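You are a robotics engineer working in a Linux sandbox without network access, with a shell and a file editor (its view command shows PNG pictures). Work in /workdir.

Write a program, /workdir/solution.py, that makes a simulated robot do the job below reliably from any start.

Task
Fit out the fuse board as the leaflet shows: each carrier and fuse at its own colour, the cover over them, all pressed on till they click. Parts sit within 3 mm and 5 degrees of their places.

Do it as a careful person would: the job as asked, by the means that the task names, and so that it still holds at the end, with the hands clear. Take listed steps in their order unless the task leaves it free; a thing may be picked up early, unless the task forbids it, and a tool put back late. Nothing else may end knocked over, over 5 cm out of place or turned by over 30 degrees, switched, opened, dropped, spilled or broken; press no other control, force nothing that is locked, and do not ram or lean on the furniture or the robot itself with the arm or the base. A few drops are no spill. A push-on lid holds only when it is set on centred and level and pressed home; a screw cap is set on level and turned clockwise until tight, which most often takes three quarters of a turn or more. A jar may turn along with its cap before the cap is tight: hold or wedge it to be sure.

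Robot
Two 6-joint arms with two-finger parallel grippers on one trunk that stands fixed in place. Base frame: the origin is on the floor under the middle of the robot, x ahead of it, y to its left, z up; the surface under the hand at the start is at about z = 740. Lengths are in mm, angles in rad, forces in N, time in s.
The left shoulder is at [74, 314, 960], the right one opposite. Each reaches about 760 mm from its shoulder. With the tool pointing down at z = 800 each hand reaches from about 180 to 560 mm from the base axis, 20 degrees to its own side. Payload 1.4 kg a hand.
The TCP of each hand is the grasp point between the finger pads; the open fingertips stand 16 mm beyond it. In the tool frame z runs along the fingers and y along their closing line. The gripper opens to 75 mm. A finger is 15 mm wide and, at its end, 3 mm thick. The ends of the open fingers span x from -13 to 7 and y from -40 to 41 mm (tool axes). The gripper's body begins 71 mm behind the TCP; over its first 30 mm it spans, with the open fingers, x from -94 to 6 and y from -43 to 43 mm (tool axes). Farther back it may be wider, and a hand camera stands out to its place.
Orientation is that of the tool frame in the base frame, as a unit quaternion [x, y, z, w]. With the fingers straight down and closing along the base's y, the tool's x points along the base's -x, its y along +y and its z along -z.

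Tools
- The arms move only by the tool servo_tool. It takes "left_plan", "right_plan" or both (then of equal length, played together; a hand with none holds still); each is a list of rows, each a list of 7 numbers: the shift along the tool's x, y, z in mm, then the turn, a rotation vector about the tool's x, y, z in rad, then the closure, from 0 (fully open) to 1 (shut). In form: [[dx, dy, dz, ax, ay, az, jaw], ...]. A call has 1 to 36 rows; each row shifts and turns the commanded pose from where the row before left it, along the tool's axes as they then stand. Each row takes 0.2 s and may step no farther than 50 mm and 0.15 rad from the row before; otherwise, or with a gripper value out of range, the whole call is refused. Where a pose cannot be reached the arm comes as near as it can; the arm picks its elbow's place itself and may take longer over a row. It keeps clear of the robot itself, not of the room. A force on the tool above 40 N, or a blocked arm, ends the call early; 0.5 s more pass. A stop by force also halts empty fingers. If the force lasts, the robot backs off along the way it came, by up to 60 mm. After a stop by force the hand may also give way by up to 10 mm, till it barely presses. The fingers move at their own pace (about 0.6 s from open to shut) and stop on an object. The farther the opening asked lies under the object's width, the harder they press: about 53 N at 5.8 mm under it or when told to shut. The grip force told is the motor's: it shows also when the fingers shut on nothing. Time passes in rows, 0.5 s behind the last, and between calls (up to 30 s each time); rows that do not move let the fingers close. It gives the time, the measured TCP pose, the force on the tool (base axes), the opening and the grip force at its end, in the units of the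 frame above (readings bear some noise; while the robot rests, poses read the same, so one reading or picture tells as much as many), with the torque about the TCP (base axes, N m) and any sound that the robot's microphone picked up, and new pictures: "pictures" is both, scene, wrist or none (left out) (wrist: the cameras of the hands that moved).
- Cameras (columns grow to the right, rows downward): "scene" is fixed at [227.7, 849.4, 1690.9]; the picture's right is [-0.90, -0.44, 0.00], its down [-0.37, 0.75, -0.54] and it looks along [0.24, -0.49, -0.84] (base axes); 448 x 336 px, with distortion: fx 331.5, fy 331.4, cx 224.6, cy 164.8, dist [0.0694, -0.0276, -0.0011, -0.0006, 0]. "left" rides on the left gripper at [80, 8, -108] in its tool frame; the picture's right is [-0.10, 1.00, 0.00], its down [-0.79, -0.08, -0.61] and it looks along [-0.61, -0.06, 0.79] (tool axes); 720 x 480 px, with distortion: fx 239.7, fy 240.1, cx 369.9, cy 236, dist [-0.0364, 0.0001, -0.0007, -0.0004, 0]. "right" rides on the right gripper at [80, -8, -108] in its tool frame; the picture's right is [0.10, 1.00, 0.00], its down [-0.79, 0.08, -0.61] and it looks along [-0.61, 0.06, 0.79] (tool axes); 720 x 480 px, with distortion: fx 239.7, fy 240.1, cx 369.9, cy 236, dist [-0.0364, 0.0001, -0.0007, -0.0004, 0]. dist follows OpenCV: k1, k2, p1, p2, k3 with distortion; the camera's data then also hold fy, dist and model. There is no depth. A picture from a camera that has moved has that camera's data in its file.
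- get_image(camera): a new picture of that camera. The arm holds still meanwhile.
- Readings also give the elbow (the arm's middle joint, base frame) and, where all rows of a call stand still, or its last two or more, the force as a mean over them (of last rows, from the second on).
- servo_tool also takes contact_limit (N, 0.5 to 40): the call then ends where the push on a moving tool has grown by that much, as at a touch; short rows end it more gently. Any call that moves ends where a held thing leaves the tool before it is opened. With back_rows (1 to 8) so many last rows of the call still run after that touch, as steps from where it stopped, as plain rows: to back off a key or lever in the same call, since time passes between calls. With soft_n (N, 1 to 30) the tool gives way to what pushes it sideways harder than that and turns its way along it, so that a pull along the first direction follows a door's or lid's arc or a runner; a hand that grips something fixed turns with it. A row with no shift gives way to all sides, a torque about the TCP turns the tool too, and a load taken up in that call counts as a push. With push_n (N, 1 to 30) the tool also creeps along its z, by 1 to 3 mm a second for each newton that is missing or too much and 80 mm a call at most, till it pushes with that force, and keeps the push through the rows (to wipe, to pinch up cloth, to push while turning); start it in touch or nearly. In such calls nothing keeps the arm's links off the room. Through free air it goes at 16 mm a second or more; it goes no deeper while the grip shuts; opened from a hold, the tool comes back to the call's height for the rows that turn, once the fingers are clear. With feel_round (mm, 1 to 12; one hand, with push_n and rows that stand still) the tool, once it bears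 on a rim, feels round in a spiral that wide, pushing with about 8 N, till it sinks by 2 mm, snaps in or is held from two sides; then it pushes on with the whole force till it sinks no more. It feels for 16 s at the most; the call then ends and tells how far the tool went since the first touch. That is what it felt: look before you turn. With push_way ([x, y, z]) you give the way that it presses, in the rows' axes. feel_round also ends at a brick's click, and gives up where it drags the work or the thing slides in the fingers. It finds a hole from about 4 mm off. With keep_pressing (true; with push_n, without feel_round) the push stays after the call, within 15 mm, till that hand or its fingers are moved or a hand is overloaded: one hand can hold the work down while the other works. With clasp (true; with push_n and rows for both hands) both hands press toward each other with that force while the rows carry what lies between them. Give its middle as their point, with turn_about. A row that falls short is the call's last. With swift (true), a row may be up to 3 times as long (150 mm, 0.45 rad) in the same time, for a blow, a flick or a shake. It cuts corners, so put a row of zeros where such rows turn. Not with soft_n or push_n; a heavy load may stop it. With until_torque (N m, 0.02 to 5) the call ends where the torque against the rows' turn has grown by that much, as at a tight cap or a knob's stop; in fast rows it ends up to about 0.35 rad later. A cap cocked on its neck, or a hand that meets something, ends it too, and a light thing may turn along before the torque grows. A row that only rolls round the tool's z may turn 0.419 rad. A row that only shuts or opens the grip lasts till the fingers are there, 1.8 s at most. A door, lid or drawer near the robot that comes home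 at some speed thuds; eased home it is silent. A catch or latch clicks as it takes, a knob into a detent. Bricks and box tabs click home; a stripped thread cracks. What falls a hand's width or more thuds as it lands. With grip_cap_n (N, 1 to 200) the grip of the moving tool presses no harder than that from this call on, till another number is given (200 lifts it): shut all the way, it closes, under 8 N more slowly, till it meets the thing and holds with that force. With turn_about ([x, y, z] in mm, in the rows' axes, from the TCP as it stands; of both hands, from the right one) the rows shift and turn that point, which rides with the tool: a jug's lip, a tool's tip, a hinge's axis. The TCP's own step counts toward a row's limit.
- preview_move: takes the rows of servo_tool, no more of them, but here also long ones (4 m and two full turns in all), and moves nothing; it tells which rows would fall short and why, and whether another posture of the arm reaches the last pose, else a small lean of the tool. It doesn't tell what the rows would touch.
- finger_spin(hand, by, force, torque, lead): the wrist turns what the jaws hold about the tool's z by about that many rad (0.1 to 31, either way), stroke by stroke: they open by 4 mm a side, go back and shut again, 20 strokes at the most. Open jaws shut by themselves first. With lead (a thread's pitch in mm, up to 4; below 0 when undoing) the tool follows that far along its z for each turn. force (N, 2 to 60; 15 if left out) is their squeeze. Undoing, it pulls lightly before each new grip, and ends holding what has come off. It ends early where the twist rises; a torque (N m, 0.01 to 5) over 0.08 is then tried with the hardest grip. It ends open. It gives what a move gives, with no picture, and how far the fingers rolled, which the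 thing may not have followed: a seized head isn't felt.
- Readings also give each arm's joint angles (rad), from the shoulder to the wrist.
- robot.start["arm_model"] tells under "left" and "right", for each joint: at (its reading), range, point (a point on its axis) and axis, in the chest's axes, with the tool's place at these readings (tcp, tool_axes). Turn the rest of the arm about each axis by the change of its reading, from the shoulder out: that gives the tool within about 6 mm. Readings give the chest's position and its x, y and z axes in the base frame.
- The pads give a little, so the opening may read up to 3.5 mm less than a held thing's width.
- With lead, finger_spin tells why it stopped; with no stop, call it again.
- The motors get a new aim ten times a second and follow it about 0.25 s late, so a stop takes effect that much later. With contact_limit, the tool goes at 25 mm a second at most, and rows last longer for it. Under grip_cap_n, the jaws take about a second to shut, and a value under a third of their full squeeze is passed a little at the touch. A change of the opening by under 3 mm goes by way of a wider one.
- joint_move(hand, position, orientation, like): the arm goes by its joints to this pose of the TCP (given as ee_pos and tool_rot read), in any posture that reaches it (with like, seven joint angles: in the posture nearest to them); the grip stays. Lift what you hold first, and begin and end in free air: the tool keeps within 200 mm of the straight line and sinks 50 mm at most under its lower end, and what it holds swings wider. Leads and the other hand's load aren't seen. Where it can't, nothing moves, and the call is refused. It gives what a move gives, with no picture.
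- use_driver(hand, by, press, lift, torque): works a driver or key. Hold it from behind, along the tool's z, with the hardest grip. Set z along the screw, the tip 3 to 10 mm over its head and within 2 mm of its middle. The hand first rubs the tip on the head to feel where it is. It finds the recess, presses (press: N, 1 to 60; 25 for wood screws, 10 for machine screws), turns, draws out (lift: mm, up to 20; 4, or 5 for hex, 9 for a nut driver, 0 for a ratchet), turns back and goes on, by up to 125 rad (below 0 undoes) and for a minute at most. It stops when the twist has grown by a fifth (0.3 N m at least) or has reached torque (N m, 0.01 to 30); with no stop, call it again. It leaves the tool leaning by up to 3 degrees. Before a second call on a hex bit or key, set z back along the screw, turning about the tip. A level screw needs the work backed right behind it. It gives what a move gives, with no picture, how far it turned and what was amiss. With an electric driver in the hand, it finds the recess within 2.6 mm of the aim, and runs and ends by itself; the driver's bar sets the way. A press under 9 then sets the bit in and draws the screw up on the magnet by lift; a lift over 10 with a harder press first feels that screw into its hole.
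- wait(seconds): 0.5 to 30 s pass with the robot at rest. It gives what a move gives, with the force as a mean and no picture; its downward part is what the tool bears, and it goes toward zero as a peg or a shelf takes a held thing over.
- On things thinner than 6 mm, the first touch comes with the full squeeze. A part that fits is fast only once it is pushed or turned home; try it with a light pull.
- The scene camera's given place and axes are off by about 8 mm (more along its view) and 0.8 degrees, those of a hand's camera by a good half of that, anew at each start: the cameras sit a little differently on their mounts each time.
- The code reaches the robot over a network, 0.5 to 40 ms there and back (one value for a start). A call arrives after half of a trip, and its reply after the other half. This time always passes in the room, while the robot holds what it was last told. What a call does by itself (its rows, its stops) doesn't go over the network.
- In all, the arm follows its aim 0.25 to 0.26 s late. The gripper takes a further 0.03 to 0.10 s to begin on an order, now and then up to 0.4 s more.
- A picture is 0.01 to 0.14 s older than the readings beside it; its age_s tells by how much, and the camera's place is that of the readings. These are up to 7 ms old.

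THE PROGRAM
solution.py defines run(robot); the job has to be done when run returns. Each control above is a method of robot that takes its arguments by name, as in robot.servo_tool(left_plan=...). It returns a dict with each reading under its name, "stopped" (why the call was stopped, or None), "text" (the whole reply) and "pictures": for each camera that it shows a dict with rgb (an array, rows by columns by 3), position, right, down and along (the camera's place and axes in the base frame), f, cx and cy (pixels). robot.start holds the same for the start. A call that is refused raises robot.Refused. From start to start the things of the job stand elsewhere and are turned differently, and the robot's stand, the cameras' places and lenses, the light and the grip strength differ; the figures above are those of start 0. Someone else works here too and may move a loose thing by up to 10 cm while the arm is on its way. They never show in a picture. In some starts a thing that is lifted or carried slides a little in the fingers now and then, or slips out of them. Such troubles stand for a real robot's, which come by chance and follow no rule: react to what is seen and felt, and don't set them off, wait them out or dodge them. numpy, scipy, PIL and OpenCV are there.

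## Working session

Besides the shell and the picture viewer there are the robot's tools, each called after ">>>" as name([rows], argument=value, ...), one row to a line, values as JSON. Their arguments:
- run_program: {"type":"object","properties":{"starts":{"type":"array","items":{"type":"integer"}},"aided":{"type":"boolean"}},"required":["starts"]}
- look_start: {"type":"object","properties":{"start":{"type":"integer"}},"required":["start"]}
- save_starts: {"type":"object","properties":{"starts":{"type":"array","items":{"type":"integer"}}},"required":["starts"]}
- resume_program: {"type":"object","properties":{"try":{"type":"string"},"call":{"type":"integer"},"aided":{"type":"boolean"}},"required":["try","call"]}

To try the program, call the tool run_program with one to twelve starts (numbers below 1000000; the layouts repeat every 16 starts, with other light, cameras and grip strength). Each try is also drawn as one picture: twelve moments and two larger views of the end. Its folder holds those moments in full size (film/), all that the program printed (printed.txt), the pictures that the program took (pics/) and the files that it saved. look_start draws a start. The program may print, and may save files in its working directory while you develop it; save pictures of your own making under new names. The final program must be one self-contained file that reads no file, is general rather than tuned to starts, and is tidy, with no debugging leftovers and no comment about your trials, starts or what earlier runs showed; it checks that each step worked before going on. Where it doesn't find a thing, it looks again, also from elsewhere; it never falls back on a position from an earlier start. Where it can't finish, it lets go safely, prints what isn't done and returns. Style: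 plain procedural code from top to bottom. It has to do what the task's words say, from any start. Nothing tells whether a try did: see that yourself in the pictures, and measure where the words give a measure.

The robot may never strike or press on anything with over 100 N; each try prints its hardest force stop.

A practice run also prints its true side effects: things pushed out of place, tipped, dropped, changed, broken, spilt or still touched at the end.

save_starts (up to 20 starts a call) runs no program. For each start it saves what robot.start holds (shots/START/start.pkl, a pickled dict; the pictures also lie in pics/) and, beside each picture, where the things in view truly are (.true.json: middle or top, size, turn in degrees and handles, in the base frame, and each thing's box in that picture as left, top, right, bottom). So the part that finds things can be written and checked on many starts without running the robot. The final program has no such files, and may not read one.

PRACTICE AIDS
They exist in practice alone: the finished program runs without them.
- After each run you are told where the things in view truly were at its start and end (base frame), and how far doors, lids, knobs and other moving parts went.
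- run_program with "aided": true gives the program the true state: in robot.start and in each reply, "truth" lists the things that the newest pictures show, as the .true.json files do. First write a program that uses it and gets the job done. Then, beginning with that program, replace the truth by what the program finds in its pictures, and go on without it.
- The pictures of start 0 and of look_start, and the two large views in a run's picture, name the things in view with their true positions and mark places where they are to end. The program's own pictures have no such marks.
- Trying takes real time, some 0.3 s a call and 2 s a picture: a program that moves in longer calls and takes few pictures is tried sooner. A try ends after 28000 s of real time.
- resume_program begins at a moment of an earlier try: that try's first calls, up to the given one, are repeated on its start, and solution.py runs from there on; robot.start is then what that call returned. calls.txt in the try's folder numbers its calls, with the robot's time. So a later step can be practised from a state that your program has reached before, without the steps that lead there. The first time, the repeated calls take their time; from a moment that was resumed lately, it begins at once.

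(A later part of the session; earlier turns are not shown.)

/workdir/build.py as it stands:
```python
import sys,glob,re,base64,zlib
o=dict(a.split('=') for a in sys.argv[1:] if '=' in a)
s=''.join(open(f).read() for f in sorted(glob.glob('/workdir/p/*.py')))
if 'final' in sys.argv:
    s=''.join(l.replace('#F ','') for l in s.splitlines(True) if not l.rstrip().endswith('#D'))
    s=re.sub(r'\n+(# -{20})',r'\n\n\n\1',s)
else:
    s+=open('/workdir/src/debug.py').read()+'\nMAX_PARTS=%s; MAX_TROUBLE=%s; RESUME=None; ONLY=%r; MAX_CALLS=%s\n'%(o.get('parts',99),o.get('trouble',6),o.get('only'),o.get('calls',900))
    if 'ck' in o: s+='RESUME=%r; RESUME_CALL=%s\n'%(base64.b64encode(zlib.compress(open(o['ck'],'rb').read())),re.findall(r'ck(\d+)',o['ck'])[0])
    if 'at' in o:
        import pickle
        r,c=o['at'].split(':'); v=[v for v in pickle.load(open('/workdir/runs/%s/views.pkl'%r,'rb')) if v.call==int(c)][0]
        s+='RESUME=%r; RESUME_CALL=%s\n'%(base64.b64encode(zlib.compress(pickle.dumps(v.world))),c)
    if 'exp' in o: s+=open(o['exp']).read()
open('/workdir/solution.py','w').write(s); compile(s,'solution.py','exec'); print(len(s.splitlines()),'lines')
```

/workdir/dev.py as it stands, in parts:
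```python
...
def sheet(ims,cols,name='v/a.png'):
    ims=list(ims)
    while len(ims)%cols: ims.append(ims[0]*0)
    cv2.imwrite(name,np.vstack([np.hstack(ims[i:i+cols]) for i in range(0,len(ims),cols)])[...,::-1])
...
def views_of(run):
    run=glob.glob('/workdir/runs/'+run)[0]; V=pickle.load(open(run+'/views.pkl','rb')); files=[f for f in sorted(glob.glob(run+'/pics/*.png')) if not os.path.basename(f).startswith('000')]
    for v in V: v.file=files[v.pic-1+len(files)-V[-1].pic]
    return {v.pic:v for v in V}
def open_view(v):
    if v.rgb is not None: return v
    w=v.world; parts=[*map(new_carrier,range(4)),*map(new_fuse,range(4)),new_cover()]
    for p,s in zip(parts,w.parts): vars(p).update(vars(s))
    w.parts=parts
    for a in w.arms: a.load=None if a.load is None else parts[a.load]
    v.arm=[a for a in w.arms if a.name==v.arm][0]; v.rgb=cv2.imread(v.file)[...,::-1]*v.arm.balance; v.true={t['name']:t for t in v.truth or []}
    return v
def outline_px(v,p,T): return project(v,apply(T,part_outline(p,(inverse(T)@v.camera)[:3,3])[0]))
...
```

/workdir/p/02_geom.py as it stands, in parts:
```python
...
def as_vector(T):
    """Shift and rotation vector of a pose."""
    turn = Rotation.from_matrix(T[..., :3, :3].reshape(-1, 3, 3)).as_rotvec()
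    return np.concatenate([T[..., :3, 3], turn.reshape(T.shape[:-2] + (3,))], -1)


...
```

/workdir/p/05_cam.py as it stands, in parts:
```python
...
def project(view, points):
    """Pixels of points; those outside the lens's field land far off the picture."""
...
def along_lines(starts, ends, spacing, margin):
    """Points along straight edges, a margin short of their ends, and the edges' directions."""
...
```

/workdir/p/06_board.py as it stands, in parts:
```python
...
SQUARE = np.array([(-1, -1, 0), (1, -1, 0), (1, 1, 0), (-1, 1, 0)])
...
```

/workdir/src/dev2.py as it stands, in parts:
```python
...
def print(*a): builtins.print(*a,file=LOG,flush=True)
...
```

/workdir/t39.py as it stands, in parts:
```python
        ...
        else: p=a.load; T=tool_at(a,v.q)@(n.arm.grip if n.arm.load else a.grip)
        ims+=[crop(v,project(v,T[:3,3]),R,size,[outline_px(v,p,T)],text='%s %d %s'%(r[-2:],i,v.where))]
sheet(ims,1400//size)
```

View /workdir/v/a.png

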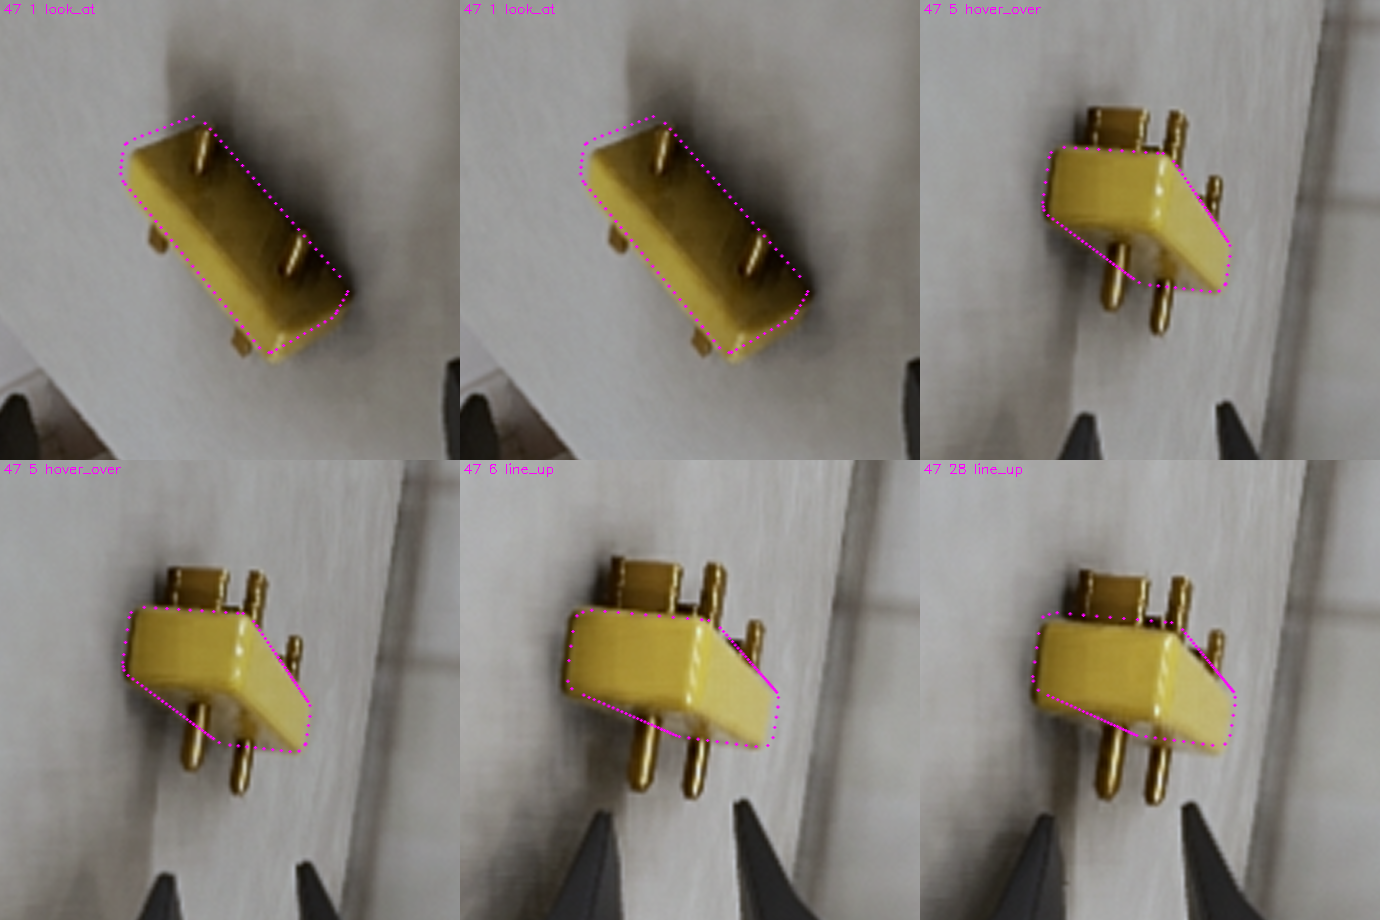

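```bash
cd /workdir; python3 build.py trouble=7 calls=1400
```

```text
1852 lines
```

>>> run_program(starts=[163,160,164,166,169,170,171,179], aided=true)

```text
start 163: the program ran to its end; ended at 1281 s after 587 calls; force stops 0; side effects: none; picture: runs/059_start163/film.png
truly, at the start (base frame, mm): slate fuse board middle [651.0, 199.0, 758.0], turned 106.0 degrees; green fuse carrier middle [454.0, 439.0, 769.0], turned -104.0 degrees; green fuse middle [449.0, 14.0, 747.0], turned -170.0 degrees; yellow fuse carrier middle [748.0, 580.0, 761.0], turned 105.0 degrees; yellow fuse middle [425.0, -143.0, 747.0], turned -16.0 degrees; red fuse carrier middle [440.0, 380.0, 769.0], turned -104.0 degrees; red fuse middle [444.0, 100.0, 747.0], turned -78.0 degrees; blue fuse carrier middle [666.0, 383.0, 761.0], turned 70.0 degrees; blue fuse middle [515.0, -103.0, 757.0], turned -90.0 degrees; clear fuse cover middle [685.0, -175.0, 783.0], turned 28.0 degrees; fuse holder middle [515.0, -80.0, 747.0], turned -90.0 degrees; carrier holder middle [462.0, 468.0, 751.0], turned -104.0 degrees
truly, at the end (base frame, mm): slate fuse board middle [651.0, 199.0, 758.0], turned 106.0 degrees; green fuse carrier middle [665.0, 118.0, 784.0], turned -74.0 degrees; green fuse middle [664.0, 118.0, 804.0], turned -74.0 degrees; yellow fuse carrier middle [650.0, 170.0, 784.0], turned -74.0 degrees; yellow fuse middle [649.0, 170.0, 804.0], turned 106.0 degrees; red fuse carrier middle [635.0, 222.0, 784.0], turned -74.0 degrees; red fuse middle [634.0, 222.0, 804.0], turned -73.0 degrees; blue fuse carrier middle [619.0, 274.0, 784.0], turned 106.0 degrees; blue fuse middle [619.0, 274.0, 804.0], turned 106.0 degrees; clear fuse cover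 middle [642.0, 196.0, 802.0], turned 106.0 degrees; carrier holder middle [462.0, 468.0, 751.0], turned -104.0 degrees
green fuse: it sits askew between the fingers; looking again

start 160: the program ran to its end; ended at 749 s after 279 calls; force stops 0; side effects: none; picture: runs/059_start160/film.png
truly, at the start (base frame, mm): slate fuse board middle [442.0, 283.0, 758.0], turned 15.0 degrees; green fuse carrier middle [414.0, 485.0, 769.0], turned -101.0 degrees; green fuse middle [354.0, -16.0, 757.0], turned -85.0 degrees; yellow fuse carrier middle [340.0, 657.0, 761.0], turned 56.0 degrees; yellow fuse middle [532.0, -21.0, 747.0], turned 67.0 degrees; red fuse carrier middle [451.0, 423.0, 769.0], turned -92.0 degrees; red fuse middle [342.0, 131.0, 747.0], turned -51.0 degrees; blue fuse carrier middle [496.0, 540.0, 769.0], turned -96.0 degrees; blue fuse middle [359.0, -64.0, 757.0], turned -85.0 degrees; clear fuse cover middle [604.0, -140.0, 783.0], turned -22.0 degrees; fuse holder middle [357.0, -41.0, 747.0], turned -85.0 degrees; carrier holder middle [454.0, 513.0, 751.0], turned -92.0 degrees
truly, at the end (base frame, mm): slate fuse board middle [442.0, 283.0, 758.0], turned 15.0 degrees; green fuse carrier middle [414.0, 485.0, 769.0], turned -101.0 degrees; green fuse middle [354.0, -16.0, 757.0], turned -85.0 degrees; yellow fuse carrier middle [340.0, 657.0, 761.0], turned 56.0 degrees; yellow fuse middle [532.0, -21.0, 747.0], turned 67.0 degrees; red fuse carrier middle [466.0, 299.0, 784.0], turned -165.0 degrees; blue fuse carrier middle [518.0, 314.0, 784.0], turned -165.0 degrees; blue fuse middle [359.0, -64.0, 757.0], turned -85.0 degrees; clear fuse cover middle [604.0, -140.0, 783.0], turned -22.0 degrees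; carrier holder middle [454.0, 513.0, 751.0], turned -92.0 degrees
yellow carrier: it is no longer where it was; looking again
yellow carrier: it is no longer where it was; looking again
yellow carrier: it is no longer where it was; looking again
yellow carrier: it is no longer where it was; looking again
yellow carrier: it is no longer where it was; looking again
yellow carrier: it is no longer where it was; looking again
yellow carrier: it is no longer where it was; looking again
yellow carrier: it is no longer where it was; looking again

start 164: the program ran to its end; ended at 1212 s after 621 calls; force stops 0; side effects: none; picture: runs/059_start164/film.png
truly, at the start (base frame, mm): slate fuse board middle [505.0, 171.0, 758.0], turned -2.0 degrees; green fuse carrier middle [598.0, 352.0, 769.0], turned -105.0 degrees; green fuse middle [370.0, -125.0, 747.0], turned 125.0 degrees; yellow fuse carrier middle [400.0, 480.0, 761.0], turned 126.0 degrees; yellow fuse middle [503.0, -183.0, 757.0], turned -76.0 degrees; red fuse carrier middle [437.0, 293.0, 761.0], turned 42.0 degrees; red fuse middle [347.0, 39.0, 747.0], turned 14.0 degrees; blue fuse carrier middle [614.0, 410.0, 769.0], turned -105.0 degrees; blue fuse middle [492.0, -137.0, 757.0], turned -76.0 degrees; clear fuse cover middle [640.0, -73.0, 783.0], turned -93.0 degrees; fuse holder middle [486.0, -114.0, 747.0], turned -76.0 degrees; carrier holder middle [606.0, 381.0, 751.0], turned -105.0 degrees
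truly, at the end (base frame, mm): slate fuse board middle [505.0, 171.0, 758.0], turned -2.0 degrees; green fuse carrier middle [424.0, 184.0, 784.0], turned 178.0 degrees; green fuse middle [424.0, 184.0, 804.0], turned -2.0 degrees; yellow fuse carrier middle [478.0, 182.0, 784.0], turned -2.0 degrees; yellow fuse middle [478.0, 182.0, 804.0], turned 178.0 degrees; red fuse carrier middle [532.0, 180.0, 784.0], turned -2.0 degrees; red fuse middle [532.0, 180.0, 804.0], turned 178.0 degrees; blue fuse carrier middle [586.0, 178.0, 784.0], turned 178.0 degrees; blue fuse middle [586.0, 178.0, 804.0], turned 178.0 degrees; clear fuse cover middle [505.0, 181.0, 802.0], turned -2.0 degrees

start 166: the program ran to its end; ended at 943 s after 442 calls; force stops 0; side effects: none; picture: runs/059_start166/film.png
truly, at the start (base frame, mm): slate fuse board middle [560.0, 96.0, 758.0], turned 88.0 degrees; green fuse carrier middle [394.0, 404.0, 769.0], turned -113.0 degrees; green fuse middle [426.0, -107.0, 757.0], turned -86.0 degrees; yellow fuse carrier middle [432.0, 607.0, 761.0], turned 142.0 degrees; yellow fuse middle [490.0, -281.0, 747.0], turned 61.0 degrees; red fuse carrier middle [370.0, 349.0, 769.0], turned -113.0 degrees; red fuse middle [325.0, -1.0, 747.0], turned -31.0 degrees; blue fuse carrier middle [417.0, 459.0, 769.0], turned -113.0 degrees; blue fuse middle [346.0, -240.0, 747.0], turned 166.0 degrees; clear fuse cover middle [653.0, -175.0, 783.0], turned 33.0 degrees; carrier holder middle [405.0, 432.0, 751.0], turned -113.0 degrees; fuse holder middle [428.0, -132.0, 747.0], turned -86.0 degrees
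truly, at the end (base frame, mm): slate fuse board middle [560.0, 96.0, 758.0], turned 88.0 degrees; green fuse carrier middle [546.0, 15.0, 784.0], turned -92.0 degrees; green fuse middle [546.0, 15.0, 804.0], turned -92.0 degrees; yellow fuse carrier middle [549.0, 69.0, 784.0], turned 88.0 degrees; yellow fuse middle [549.0, 69.0, 804.0], turned -92.0 degrees; red fuse carrier middle [551.0, 123.0, 784.0], turned -92.0 degrees; red fuse middle [551.0, 123.0, 804.0], turned 88.0 degrees; blue fuse carrier middle [553.0, 177.0, 784.0], turned -92.0 degrees; blue fuse middle [553.0, 177.0, 804.0], turned -92.0 degrees; clear fuse cover middle [550.0, 96.0, 802.0], turned 88.0 degrees; carrier holder middle [405.0, 432.0, 751.0], turned -113.0 degrees; fuse holder middle [428.0, -132.0, 747.0], turned -86.0 degrees

start 169: the program ran to its end; ended at 868 s after 392 calls; force stops 0; side effects: none; picture: runs/059_start169/film.png
truly, at the start (base frame, mm): slate fuse board middle [391.0, 194.0, 758.0], turned 46.0 degrees; green fuse carrier middle [493.0, 464.0, 769.0], turned -107.0 degrees; green fuse middle [258.0, -54.0, 747.0], turned -79.0 degrees; yellow fuse carrier middle [444.0, 599.0, 753.0], turned -176.0 degrees; yellow fuse middle [269.0, -222.0, 747.0], turned 98.0 degrees; red fuse carrier middle [476.0, 406.0, 769.0], turned -107.0 degrees; red fuse middle [240.0, 2.0, 747.0], turned 175.0 degrees; blue fuse carrier middle [510.0, 521.0, 769.0], turned -107.0 degrees; blue fuse middle [267.0, -157.0, 747.0], turned -149.0 degrees; clear fuse cover middle [467.0, -133.0, 783.0], turned -90.0 degrees; fuse holder middle [365.0, -80.0, 747.0], turned -90.0 degrees; carrier holder middle [501.0, 493.0, 751.0], turned -107.0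 degrees
truly, at the end (base frame, mm): slate fuse board middle [391.0, 194.0, 758.0], turned 46.0 degrees; green fuse carrier middle [328.0, 143.0, 784.0], turned -134.0 degrees; green fuse middle [327.0, 144.0, 804.0], turned 46.0 degrees; yellow fuse carrier middle [365.0, 182.0, 784.0], turned -134.0 degrees; yellow fuse middle [366.0, 181.0, 804.0], turned -134.0 degrees; red fuse carrier middle [403.0, 221.0, 784.0], turned -134.0 degrees; red fuse middle [403.0, 221.0, 805.0], turned -134.0 degrees; blue fuse carrier middle [440.0, 260.0, 784.0], turned -134.0 degrees; blue fuse middle [441.0, 259.0, 804.0], turned -134.0 degrees; clear fuse cover middle [384.0, 201.0, 802.0], turned -134.0 degrees

start 170: the program ran to its end; ended at 1430 s after 734 calls; force stops 0; side effects: none; picture: runs/059_start170/film.png
truly, at the start (base frame, mm): slate fuse board middle [516.0, 269.0, 758.0], turned -6.0 degrees; green fuse carrier middle [429.0, 493.0, 761.0], turned 3.0 degrees; green fuse middle [437.0, 72.0, 747.0], turned 119.0 degrees; yellow fuse carrier middle [644.0, 755.0, 761.0], turned 63.0 degrees; yellow fuse middle [504.0, -123.0, 747.0], turned 130.0 degrees; red fuse carrier middle [498.0, 474.0, 761.0], turned 86.0 degrees; red fuse middle [436.0, 128.0, 747.0], turned -57.0 degrees; blue fuse carrier middle [637.0, 533.0, 769.0], turned -70.0 degrees; blue fuse middle [420.0, -51.0, 747.0], turned 102.0 degrees; clear fuse cover middle [673.0, 51.0, 783.0], turned 80.0 degrees; fuse holder middle [515.0, 20.0, 747.0], turned -90.0 degrees
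truly, at the end (base frame, mm): slate fuse board middle [516.0, 269.0, 758.0], turned -6.0 degrees; green fuse carrier middle [436.0, 286.0, 784.0], turned -6.0 degrees; green fuse middle [436.0, 287.0, 804.0], turned 174.0 degrees; yellow fuse carrier middle [490.0, 281.0, 784.0], turned -6.0 degrees; yellow fuse middle [490.0, 282.0, 804.0], turned -6.0 degrees; red fuse carrier middle [544.0, 275.0, 784.0], turned 174.0 degrees; red fuse middle [544.0, 276.0, 804.0], turned -6.0 degrees; blue fuse carrier middle [597.0, 269.0, 784.0], turned 174.0 degrees; blue fuse middle [597.0, 270.0, 804.0], turned 174.0 degrees; clear fuse cover middle [517.0, 278.0, 802.0], turned -6.0 degrees

start 171: the program ran to its end; ended at 1346 s after 605 calls; force stops 0; side effects: none; picture: runs/059_start171/film.png
truly, at the start (base frame, mm): slate fuse board middle [499.0, 252.0, 758.0], turned -95.0 degrees; green fuse carrier middle [489.0, 518.0, 769.0], turned -112.0 degrees; green fuse middle [554.0, -7.0, 747.0], turned -132.0 degrees; yellow fuse carrier middle [576.0, 674.0, 753.0], turned -113.0 degrees; yellow fuse middle [371.0, -77.0, 747.0], turned 71.0 degrees; red fuse carrier middle [466.0, 463.0, 769.0], turned -112.0 degrees; red fuse middle [360.0, 125.0, 747.0], turned -10.0 degrees; blue fuse carrier middle [511.0, 574.0, 769.0], turned -112.0 degrees; blue fuse middle [400.0, 8.0, 747.0], turned -30.0 degrees; clear fuse cover middle [725.0, -5.0, 783.0], turned -98.0 degrees; fuse holder middle [465.0, -30.0, 747.0], turned -90.0 degrees; carrier holder middle [500.0, 546.0, 751.0], turned -112.0 degrees
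truly, at the end (base frame, mm): slate fuse board middle [499.0, 252.0, 758.0], turned -95.0 degrees; green fuse carrier middle [515.0, 332.0, 784.0], turned -95.0 degrees; green fuse middle [514.0, 332.0, 804.0], turned -95.0 degrees; yellow fuse carrier middle [510.0, 279.0, 784.0], turned -95.0 degrees; yellow fuse middle [510.0, 279.0, 804.0], turned 85.0 degrees; red fuse carrier middle [505.0, 225.0, 784.0], turned -95.0 degrees; red fuse middle [504.0, 225.0, 804.0], turned 85.0 degrees; blue fuse carrier middle [500.0, 171.0, 784.0], turned -95.0 degrees; blue fuse middle [500.0, 171.0, 804.0], turned 85.0 degrees; clear fuse cover middle [508.0, 252.0, 802.0], turned -95.0 degrees
yellow carrier: it slipped out of the fingers; looking again
cover: it slipped out of the fingers; looking again
cover: the fingers did not close on it squarely; looking again

start 179: the program ran to its end; ended at 1824 s after 813 calls; force stops 0; side effects: none; picture: runs/059_start179/film.png
truly, at the start (base frame, mm): slate fuse board middle [651.0, 199.0, 758.0], turned 106.0 degrees; green fuse carrier middle [454.0, 439.0, 769.0], turned -104.0 degrees; green fuse middle [449.0, 14.0, 747.0], turned -170.0 degrees; yellow fuse carrier middle [747.0, 580.0, 761.0], turned 105.0 degrees; yellow fuse middle [425.0, -143.0, 747.0], turned -16.0 degrees; red fuse carrier middle [440.0, 381.0, 769.0], turned -104.0 degrees; red fuse middle [444.0, 100.0, 747.0], turned -78.0 degrees; blue fuse carrier middle [666.0, 383.0, 761.0], turned 70.0 degrees; blue fuse middle [515.0, -103.0, 757.0], turned -90.0 degrees; clear fuse cover middle [685.0, -175.0, 783.0], turned 29.0 degrees; fuse holder middle [515.0, -80.0, 747.0], turned -90.0 degrees; carrier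 holder middle [462.0, 468.0, 751.0], turned -104.0 degrees
truly, at the end (base frame, mm): slate fuse board middle [651.0, 199.0, 758.0], turned 106.0 degrees; green fuse carrier middle [665.0, 119.0, 784.0], turned -74.0 degrees; green fuse middle [437.0, -52.0, 747.0], turned -1.0 degrees; yellow fuse carrier middle [649.0, 171.0, 784.0], turned -74.0 degrees; yellow fuse middle [649.0, 170.0, 804.0], turned -74.0 degrees; red fuse carrier middle [634.0, 222.0, 784.0], turned -74.0 degrees; red fuse middle [634.0, 223.0, 804.0], turned -74.0 degrees; blue fuse carrier middle [619.0, 275.0, 784.0], turned 106.0 degrees; blue fuse middle [619.0, 275.0, 804.0], turned 106.0 degrees; clear fuse cover middle [685.0, -175.0, 783.0], turned 29.0 degrees; fuse holder middle [515.0, -79.0, 747.0], turned -90.0 degrees
green fuse: it is no longer where it was; looking again
green fuse: it is no longer where it was; looking again
green fuse: it is no longer where it was; looking again
green fuse: it is no longer where it was; looking again
green fuse: it is no longer where it was; looking again
green fuse: it is no longer where it was; looking again
green fuse: it is no longer where it was; looking again
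green fuse: it is no longer where it was; looking again
```

```bash
cd /workdir; cat seg.sh; grep -v nudge runs/059_start160/dev.txt | cut -c1-220 | tail -42; echo; grep -v nudge runs/059_start179/dev.txt | cut -c1-220 | tail -42
```

```text
#!/bin/bash
# seg.sh RUN FROM TO [n]
if [ -n "$4" ]; then cat runs/$1/dev.txt; else grep -v "nudge\|####" runs/$1/dev.txt; fi | awk -F/ -v a=$2 -v b=$3 '$1>=a && $1<=b' | sed 's/  */ /g; s/\[ /[/g' | cut -c1-${W:-170}
67/29    letgo 1/44 0/44 0/44 0/44
67/29 #### checkpoint red carrier real 241 cpu 30
71/31 == red carrier [459.2 421.3  29. ] tilt 0 score [0.78] left lean 12 width 26 x 0 cost 0.6  seat roll 0   Q [0.28, 0.76, 1.58, 0.69, 0.06, 0.41]
73/32    track 0.84 [ 1.3 -2.5  0.  -0.  -0.  -0.6]
73/32    track 0.84 [ 0. -0.  0. -0. -0. -0.]
75/33    track 0.90 [-0.6  0.6 -0.   0.  -0.   0.2]
76/33 at grasp [-1.2  0.2 -0.8  0.1 -0.1 -0.2] pad [460.9 419.5  33.4] F [-1.0, 0.5, 1.9] gap 44.1   
77/33 shut pad [461.1 419.7  33.4] F [-0.8, -1.2, 2.7] gap 25.2   
80/36    grip share 0.94 change [-0.1 -0.  -0.   0.  -0.  -0. ]
84/38   off seat [-1.1 -1.3 39.8 -0.3  0.1  0.3] true [-1.2 -1.3 40.3] yaw 1 tilt 0 board 241 0.92 [ 0.7 -1.2  0.2]
86/39   off seat [-0.1  2.  22.7 -0.1 -0.   0.3] true [-0.5  1.5 22.3] yaw 1 tilt 0 board 225 0.90 [ 0.4 -1.6  0. ]
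89/40   off seat [ 1.2  2.2 20.  -0.2 -0.3 -0. ] true [ 0.8  2.3 20.3] yaw 0 tilt 0 board 224 0.90 [ 0.6 -0.9  0.2]
92/41   off seat [ 0.5  0.3  5.9 -1.4 -0.1 -0.1] true [0.3 0.3 6.3] yaw 0 tilt 1 board 215 0.90 [-0.1 -0.5 -0.2]
92/41 landed [-0.1 -0.5 -8.1]  [0. 0. 0.] [ 0.1 -1.5]
93/41    >> servo_tool  snap
93/41 push 19 pad [474.5 293.8  48. ] F [-6.6, -0.4, 2.3] gap 25.2  snap 
93/41 seated
97/41    letgo 1/44 1/44 1/44 1/44
97/41 #### checkpoint yellow carrier real 327 cpu 32
101/43 !! yellow carrier it is no longer where it was [None, None]
105/43    letgo - - - -
121/51 #### checkpoint yellow carrier real 403 cpu 45
127/54 !! yellow carrier it is no longer where it was [None, None]
131/54    letgo - - - -
148/63 #### checkpoint yellow carrier real 503 cpu 59
153/65 !! yellow carrier it is no longer where it was [None, None]
157/65    letgo - - - -
173/73 #### checkpoint yellow carrier real 596 cpu 72
179/76 !! yellow carrier it is no longer where it was [None, None]
183/76    letgo - - - -
198/83 #### checkpoint yellow carrier real 688 cpu 85
204/86 !! yellow carrier it is no longer where it was [None, None]
208/86    letgo - - - -
224/94 #### checkpoint yellow carrier real 778 cpu 100
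229/96 !! yellow carrier it is no longer where it was [None, None]
233/96    letgo - - - -
249/104 #### checkpoint yellow carrier real 859 cpu 114
254/106 !! yellow carrier it is no longer where it was [None, None]
258/106    letgo - - - -
274/114 #### checkpoint yellow carrier real 940 cpu 128
279/116 !! yellow carrier it is no longer where it was [None, None]
279/116 end real 968 cpu 128

742/260 == blue fuse [ 521.4 -107.    17. ] tilt 0 score [0.85] right lean 18 width 14 x 0 cost 7.9  [440.  50.   7.]   Q [0.42, 0.92, 1.32, 0.58, 0.08, 0.36]
744/261    track 0.89 [ 0.9 -3.7  0.   0.   0.  -0.4]
744/261    track 0.89 [ 0. -0.  0.  0.  0. -0.]
747/263    track 0.82 [-2.   0.  -0.1  0.  -0.   0.2]
751/264    track 0.77 [-0.7  2.5 -0.   0.   0.   0.5]
753/265    track 0.85 [ 0.4 -0.6  0.   0.   0.   0.4]
755/265    touched at -1.4
755/265 at grasp [-0.8  1.3  0.2  0.1  0.3 -0.1] pad [ 520.9 -107.5   19.9] F [-10.6, -4.9, 4.4] gap 31.0   
756/265 shut pad [ 521.2 -107.4   20. ] F [-9.6, -5.0, 5.3] gap 12.5   
757/266    grip share 0.57 change [-1.6 -0.  -0.  -0.   0.   0. ]
759/267    grip share 0.54 change [-0.1 -0.1 -0.  -0.  -0.   0. ]
762/267    down [-1.1 -1.6 -1.4] [ 0.4  0.4 -0.2]
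762/267    straight [-0. -0.  0.] [ 0.4  0.4 -0.2]
766/267    letgo - - - -
766/267 #### checkpoint blue fuse real 2087 cpu 189
771/270 == blue fuse [440.7  49.8   7. ] tilt 0 score [0.83] left lean 24 width 14 x -4 cost 5.1  seat roll 16   Q [-0.5, 0.85, 1.54, 0.63, 0.34, 1.03]
774/271    track 0.77 [-3.9 -0.3  0.3 -0.  -0.  -1.5]
774/271    track 0.80 [-0.1  0.   0.  -0.   0.  -0.2]
776/272    track 0.67 [ 0.4 -0.5 -0.1  0.  -0.   0.9]
778/272    touched at -0.7
778/272 at grasp [ 2.4 -1.7 -1.1  0.4  0.2 -0.5] pad [439.9  52.8   7.2] F [-3.0, 1.5, 7.3] gap 31.3   
779/272 shut pad [443.2  51.8   6.9] F [-5.2, 2.1, 5.6] gap 12.4   
780/273    grip share 0.62 change [-1.1  0.1 -0.  -0.   0.   0. ]
784/275   off seat [-1.6  1.5 28.4  0.1  0.7  0.1] true [-2.2  1.4 29. ] yaw 1 tilt 1 board 94 0.73 [0.7 0.4 0.5]
786/276   off seat [-0.1  1.4 10.3  0.2  0.9  0.6] true [-1.3  1.2 11. ] yaw 1 tilt 1 board 89 0.72 [-0.4 -0.2  0.2]
788/277   off seat [ 0.2 -0.3 11.2 -0.3  0.3  0.2] true [-0.6 -0.1 12. ] yaw 1 tilt 2 board 91 0.73 [-0.   0.4  0.1]
793/278   off seat [ 1.6 -1.7 12.2 -0.7  0.1 -0.3] true [ 1.1 -1.6 13. ] yaw 0 tilt 2 board 93 0.75 [-0.3  1.   0.2]
795/279   off seat [ 0.1 -0.4 10.3 -0.3  0.2 -0.1] true [-0.6 -0.1 11. ] yaw 0 tilt 2 board 93 0.74 [-0.1  1.4  0.1]
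797/280   off seat [ 1.8 -0.4 10.8 -0.4 -0.2 -0.1] true [ 1.3 -0.6 11. ] yaw 0 tilt 2 board 93 0.75 [-0.3  1.2  0.1]
799/281   off seat [ 0.8 -0.   5.8 -0.2  0.3  0. ] true [ 0.4 -0.4  6. ] yaw 0 tilt 2 board 100 0.77 [-0.2  1.4 -0.8]
799/281 landed [0.8 0.2 0.1] centred [0. 0. 0.] [ -0.5 -16. ]
800/281    >> servo_tool  snap
800/281 push 19 pad [623.9 266.8  63.3] F [0.2, 1.2, 6.0] gap 12.4  snap 
800/281 seated
804/281    letgo 0/44 0/44 0/44 0/44
804/281 #### checkpoint green fuse real 2194 cpu 195
809/284 == green fuse [443.8 -58.6   7. ] tilt 0 score [0.88] left lean 36 width 14 x -4 cost 11.5  seat roll 24   Q [-0.63, 0.98, 1.34, 0.51, 0.49, 0.88]
811/285    track 0.70 [ 0.9 -2.  -0.1  0.  -0.  -0.3]
811/285    track 0.70 [ 0.   0.  -0.   0.  -0.  -0.1]
813/286    track 0.00 [ 0.  0. -0.  0.  0.  0.]
813/286 !! green fuse it is no longer where it was [None, None]
813/286 end real 2218 cpu 197
```

```bash
cd /workdir; cat dev.py; grep -v nudge runs/059_start179/dev.txt | grep -B4 '!!' | cut -c1-200 | head -60
```

```text
import glob,pickle,sys,os
for f in sorted(glob.glob('/workdir/p/0*.py'))+sorted(glob.glob('/workdir/p/1*.py')): exec(compile(open(f).read(),f,'exec'))
np.set_printoptions(suppress=True,precision=2,linewidth=220)
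LOGS=sorted(glob.glob('runs/022*/log.pkl')+glob.glob('runs/014*/log.pkl'),key=lambda f:int(f.split('start')[1].split('/')[0]))
def load(f):
    st,log=pickle.load(open(f,'rb')); robot=SimpleNamespace(start=st)
    arms={'left':new_arm(robot,'left',1),'right':new_arm(robot,'right',-1)}; V=[]
    for i,e in enumerate(log):
        if e['r'].get('pictures'):
            a=arms[e['h']]; take_readings(a,e['r']); v=new_view(a,e['r']['pictures'][e['h']]); v.tag=e['tag']; v.i=i; v.lead=e['qs'][-1]-a.q
            v.truth={t['name']:t for t in e['r'].get('truth',[])}; V.append(v)
    return arms,V
def sheet(ims,cols,name='v/a.png'):
    ims=list(ims)
    while len(ims)%cols: ims.append(ims[0]*0)
    cv2.imwrite(name,np.vstack([np.hstack(ims[i:i+cols]) for i in range(0,len(ims),cols)])[...,::-1])
def crop(v,c,r,size=360,pts=(),text='',img=None):
    s=size/(2*r); M=np.array([[s,0,size/2-s*c[0]],[0,s,size/2-s*c[1]]]); im=cv2.warpAffine(np.uint8(np.clip(v.rgb,0,255)) if img is None else img,M,(size,size),flags=cv2.INTER_CUBIC)
    for P,col in zip(pts,[(255,0,255),(0,255,255),(255,255,255)]):
        for u in np.reshape(P,(-1,2)): cv2.circle(im,tuple(np.int32((M@np.r_[u,1])*8)),8,col,-1,cv2.LINE_AA,3)
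    cv2.putText(im,text,(3,13),0,.45,(255,0,255),1); return im
def ready(f):
    "calibrated views; truth mapped into the calibrated frame"
    arms,V=load(f); c='cal/'+f.split('/')[1]+'.pkl'; os.makedirs('cal',exist_ok=True); w=SimpleNamespace(arms=list(arms.values()))
    for a in w.arms:
        calibrate_camera(a,[v for v in V if v.tag=='survey' and v.arm is a])
        for v in V:
            if v.arm is a and v.tag!='survey': v.rgb*=a.balance
    if not os.path.exists(c):
        W=[]
        for v in V:
            v.camera=tool_at(v.arm,v.q)@v.arm.mount
            if v.tag in('survey','board'):
                fit=search_board(v)
                if fit: v.board=inverse(v.camera)@fit.pose; v.spread=fit.spread; W.append(v)
        calibrate(w,W); print(f,len(W),np.sqrt((w.misses[28:]**2).mean()).round(2),[(a.zero*1000).round() for a in w.arms])
        pickle.dump((w.board,[(a.base,a.zero,a.mount) for a in w.arms]),open(c,'wb'))
    w.board,A=pickle.load(open(c,'rb'))
    for a,(b,z,m) in zip(w.arms,A): a.base,a.zero,a.mount=b,z,m
    t=[v.truth['slate fuse board'] for v in V if 'slate fuse board' in v.truth][0]
    w.G=w.board@inverse(pose([*t['centre'][:2],0],Z*np.radians(t['yaw']))@pose(Y*9.5))
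    for v in V:
        v.camera=tool_at(v.arm,v.q)@v.arm.mount; v.clear=None
        v.true={n:w.G@pose(np.array(t['centre'])-740*Z,Z*np.radians(t['yaw'])) for n,t in v.truth.items()}
    return w,V
def tname(p): return 'clear fuse cover' if p.kind=='cover' else p.colour+(' fuse carrier' if p.kind=='carrier' else ' fuse')
def scene(f):
    w,V=ready(f); U=[v for v in V if v.tag in('survey',)]; w.holders=[]; w.table=find_table(U); w.leaflet=find_leaflet(w.arms,U); find_holders(w,U)
    w.parts=[*map(new_carrier,range(4)),*map(new_fuse,range(4)),new_cover()]
    return w,V,U
def dbg(*a): print(*a)
DEG=np.array([1,1,1,57.3,57.3,57.3])
def views_of(run):
    run=glob.glob('/workdir/runs/'+run)[0]; V=pickle.load(open(run+'/views.pkl','rb')); files=[f for f in sorted(glob.glob(run+'/pics/*.png')) if not os.path.basename(f).startswith('000')]
    for v in V: v.file=files[v.pic-1+len(files)-V[-1].pic]
    return {v.pic:v for v in V}
def open_view(v):
    if v.rgb is not None: return v
    w=v.world; parts=[*map(new_carrier,range(4)),*map(new_fuse,range(4)),new_cover()]
    for p,s in zip(parts,w.parts): vars(p).update(vars(s))
    w.parts=parts
    for a in w.arms: a.load=None if a.load is None else parts[a.load]
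    v.arm=[a for a in w.arms if a.name==v.arm][0]; v.rgb=cv2.imread(v.file)[...,::-1]*v.arm.balance; v.true={t['name']:t for t in v.truth or []}
    return v
def outline_px(v,p,T): return project(v,apply(T,part_outline(p,(inverse(T)@v.camera)[:3,3])[0]))
if os.path.exists('/workdir/v/a.png'): os.remove('/workdir/v/a.png')
def revive(w):
    parts=[*map(new_carrier,range(4)),*map(new_fuse,range(4)),new_cover()]
    for p,s in zip(parts,w.parts): vars(p).update(vars(s))
    w.parts=parts
    for a in w.arms: a.load=None if a.load is None else parts[a.load]
    return w
352/116 == green fuse [456.8   7.7   7. ] tilt 0 score [0.86] left lean 36 width 14 x -4 cost 11.5  seat roll 24   Q [-0.51, 0.85, 1.61, 0.34, 0.46, 0.79]
354/117    track 0.71 [ 1.  -2.2 -0.1  0.  -0.  -0.1]
354/117    track 0.70 [ 0.1  0.  -0.  -0.  -0.   0. ]
356/118    track 0.00 [0. 0. 0. 0. 0. 0.]
356/118 !! green fuse it is no longer where it was [None, None]
--
380/128 == green fuse [457.1  11.4   7. ] tilt 0 score [0.88] left lean 36 width 14 x -4 cost 11.5  seat roll 24   Q [-0.51, 0.84, 1.62, 0.34, 0.45, 0.8]
383/129    track 0.68 [-3.6  1.5  0.5 -0.   0.  -0.3]
383/129    track 0.65 [ 0.2 -0.  -0.  -0.   0.   0. ]
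385/130    track 0.02 [ 0.2  0.2 -0.1 -0.   0.   0. ]
385/130 !! green fuse it is no longer where it was [None, None]
--
430/146 == green fuse [443.7 -57.1   7. ] tilt 0 score [0.87] left lean 36 width 14 x -4 cost 11.6  seat roll 24   Q [-0.63, 0.97, 1.36, 0.5, 0.48, 0.87]
433/147    track 0.67 [-3.   0.5  0.4 -0.   0.  -0.2]
433/147    track 0.65 [ 0.9 -0.  -0.1 -0.   0.  -0.2]
435/148    track 0.00 [0. 0. 0. 0. 0. 0.]
435/148 !! green fuse it is no longer where it was [None, None]
--
458/157 == green fuse [443.5 -55.9   7. ] tilt 0 score [0.86] left lean 36 width 14 x -4 cost 11.5  seat roll 24   Q [-0.63, 0.97, 1.37, 0.5, 0.48, 0.86]
461/158    track 0.70 [-3.6  0.1  0.5 -0.   0.  -0.1]
461/158    track 0.65 [ 0.7 -0.  -0.1 -0.   0.  -0.2]
463/159    track 0.00 [ 0.  0. -0.  0.  0.  0.]
463/159 !! green fuse it is no longer where it was [None, None]
--
514/177 == green fuse [443.7 -59.2   7. ] tilt 0 score [0.85] left lean 36 width 14 x -4 cost 11.5  seat roll 24   Q [-0.63, 1.0, 1.3, 0.56, 0.5, 0.93]
517/178    track 0.67 [-1.3  0.3  0.2 -0.   0.  -0.8]
517/178    track 0.65 [-0.  -0.1  0.  -0.   0.  -0.2]
519/179    track 0.00 [-0. -0.  0.  0.  0.  0.]
519/179 !! green fuse it is no longer where it was [None, None]
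--
545/191 == green fuse [443.4 -57.9   7. ] tilt 0 score [0.86] left lean 36 width 14 x -4 cost 11.6  seat roll 24   Q [-0.62, 0.99, 1.31, 0.56, 0.5, 0.93]
548/192    track 0.65 [-3.6 -0.1  0.5 -0.   0.  -0.2]
548/192    track 0.61 [ 0.9 -0.  -0.1 -0.   0.  -0.2]
550/193    track 0.00 [0. 0. 0. 0. 0. 0.]
550/193 !! green fuse it is no longer where it was [None, None]
--
597/210 == green fuse [444.6 -56.8   7. ] tilt 0 score [0.88] left lean 36 width 14 x -4 cost 11.5  seat roll 24   Q [-0.63, 0.98, 1.35, 0.51, 0.48, 0.87]
600/211    track 0.71 [-1.5  0.2  0.2 -0.  -0.  -0.8]
600/211    track 0.71 [-0.1 -0.   0.  -0.  -0.  -0.1]
602/212    track 0.00 [ 0.  0. -0.  0.  0.  0.]
602/212 !! green fuse it is no longer where it was [None, None]
--
809/284 == green fuse [443.8 -58.6   7. ] tilt 0 score [0.88] left lean 36 width 14 x -4 cost 11.5  seat roll 24   Q [-0.63, 0.98, 1.34, 0.51, 0.49, 0.88]
811/285    track 0.70 [ 0.9 -2.  -0.1  0.  -0.  -0.3]
811/285    track 0.70 [ 0.   0.  -0.   0.  -0.  -0.1]
813/286    track 0.00 [ 0.  0. -0.  0.  0.  0.]
813/286 !! green fuse it is no longer where it was [None, None]
```

```bash
cd /workdir; cat > t81.py <<'EOF'
from dev import *
V=views_of('059_start160')
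for k in sorted(V):
    if 40<=k<=66:
        v=V[k]; p=v.world.parts[1].pose
        print(k,v.call,v.where,v.arm,None if p is None else as_vector(p).round(1),v.q.round(2))
print(v.world.table)
EOF
python3 t81.py
```

```text
40 89 sight_board left [355.2 653.   21.    0.   -0.    2.6] [-0.03  0.72  1.49  0.96  0.21  1.36]
41 92 sight_board left [355.2 653.   21.    0.   -0.    2.6] [-0.03  0.76  1.49  0.95  0.21  1.37]
42 99 look_at left [355.2 653.   21.    0.   -0.    2.6] [ 0.79  1.03  0.76  1.43 -0.01  0.82]
43 101 look_at left [355.2 653.   21.    0.   -0.    2.6] [ 0.92  1.02  0.78  1.42 -0.02 -0.65]
44 107 look_around left None [ 0.95 -0.33  1.68  1.3  -0.01  0.12]
46 110 look_around left None [ 0.36 -0.32  1.68  1.29  0.02  0.13]
47 112 look_around left None [-0.14 -0.33  1.68  1.3  -0.    0.12]
48 114 look_around left None [-0.64 -0.34  1.69  1.3   0.01  0.13]
49 117 look_around right None [-0.04 -0.34  1.69  1.3   0.    0.12]
50 119 look_around right None [ 0.46 -0.33  1.69  1.3   0.    0.13]
51 121 look_around right None [ 0.96 -0.33  1.68  1.3  -0.    0.13]
53 125 look_at left [351.3 653.9  21.    0.   -0.    2.5] [ 0.92  1.01  0.79  1.42 -0.   -0.65]
54 127 look_at left [351.3 653.9  21.    0.   -0.    2.5] [ 0.79  1.03  0.79  1.41 -0.02  0.82]
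55 133 look_around left None [ 1.02 -0.21  1.63  1.3   0.    0.24]
57 136 look_around left None [ 0.42 -0.2   1.62  1.29  0.01  0.25]
58 138 look_around left None [-0.09 -0.21  1.62  1.3  -0.    0.23]
60 141 look_around left None [-0.58 -0.22  1.63  1.3   0.01  0.25]
61 144 look_around right None [ 0.02 -0.21  1.63  1.3  -0.    0.24]
62 146 look_around right None [ 0.52 -0.21  1.62  1.3  -0.    0.25]
63 148 look_around right None [ 1.02 -0.2   1.63  1.3  -0.    0.24]
64 151 look_at left [352.3 654.2  21.    0.   -0.    2.6] [ 0.92  1.03  0.77  1.43 -0.01 -0.65]
65 153 look_at left [352.3 654.2  21.    0.   -0.    2.6] [ 0.79  1.02  0.79  1.42 -0.02  0.82]
66 159 look_around left None [ 0.89 -0.45  1.74  1.3  -0.   -0.01]
(array([[  1.,   0.,   0., 604.],
       [  0.,   1.,   0., 126.],
       [  0.,   0.,   1.,   0.],
       [  0.,   0.,   0.,   1.]]), array([342., 526., 500.]))
```

```bash
cd /workdir; cat > t82.py <<'EOF'
from dev import *
ims=[]
for arg in sys.argv[1:]:
    r,ii=arg.split(':'); V=views_of(r); K=sorted(V)
    for i in ii.split(','):
        i=min(K,key=lambda k:abs(k-int(i)-.1)); v=open_view(V[i]); im=np.ascontiguousarray(np.uint8(np.clip(v.rgb,0,255)))
        if hasattr(v.world,'table'):
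            T,h=v.world.table; c=T[:3,3]+SQUARE*h
            for u in project(v,along_lines(c,np.roll(c,1,0),10,0)[0]): cv2.circle(im,tuple(np.int32(u)),1,(255,0,255),-1)
        for p in v.world.parts:
            if p.pose is not None:
                for u in outline_px(v,p,p.pose)[::3]: cv2.circle(im,tuple(np.int32(u)),0,(0,255,255),-1)
        cv2.putText(im,'%s %d %s'%(r[-3:],i,v.where),(3,13),0,.5,(255,0,255),1); ims.append(im)
sheet(ims,2)
EOF
python3 t82.py 059_start160:42,44 059_start179:117,118
```

```text
(no output)
```

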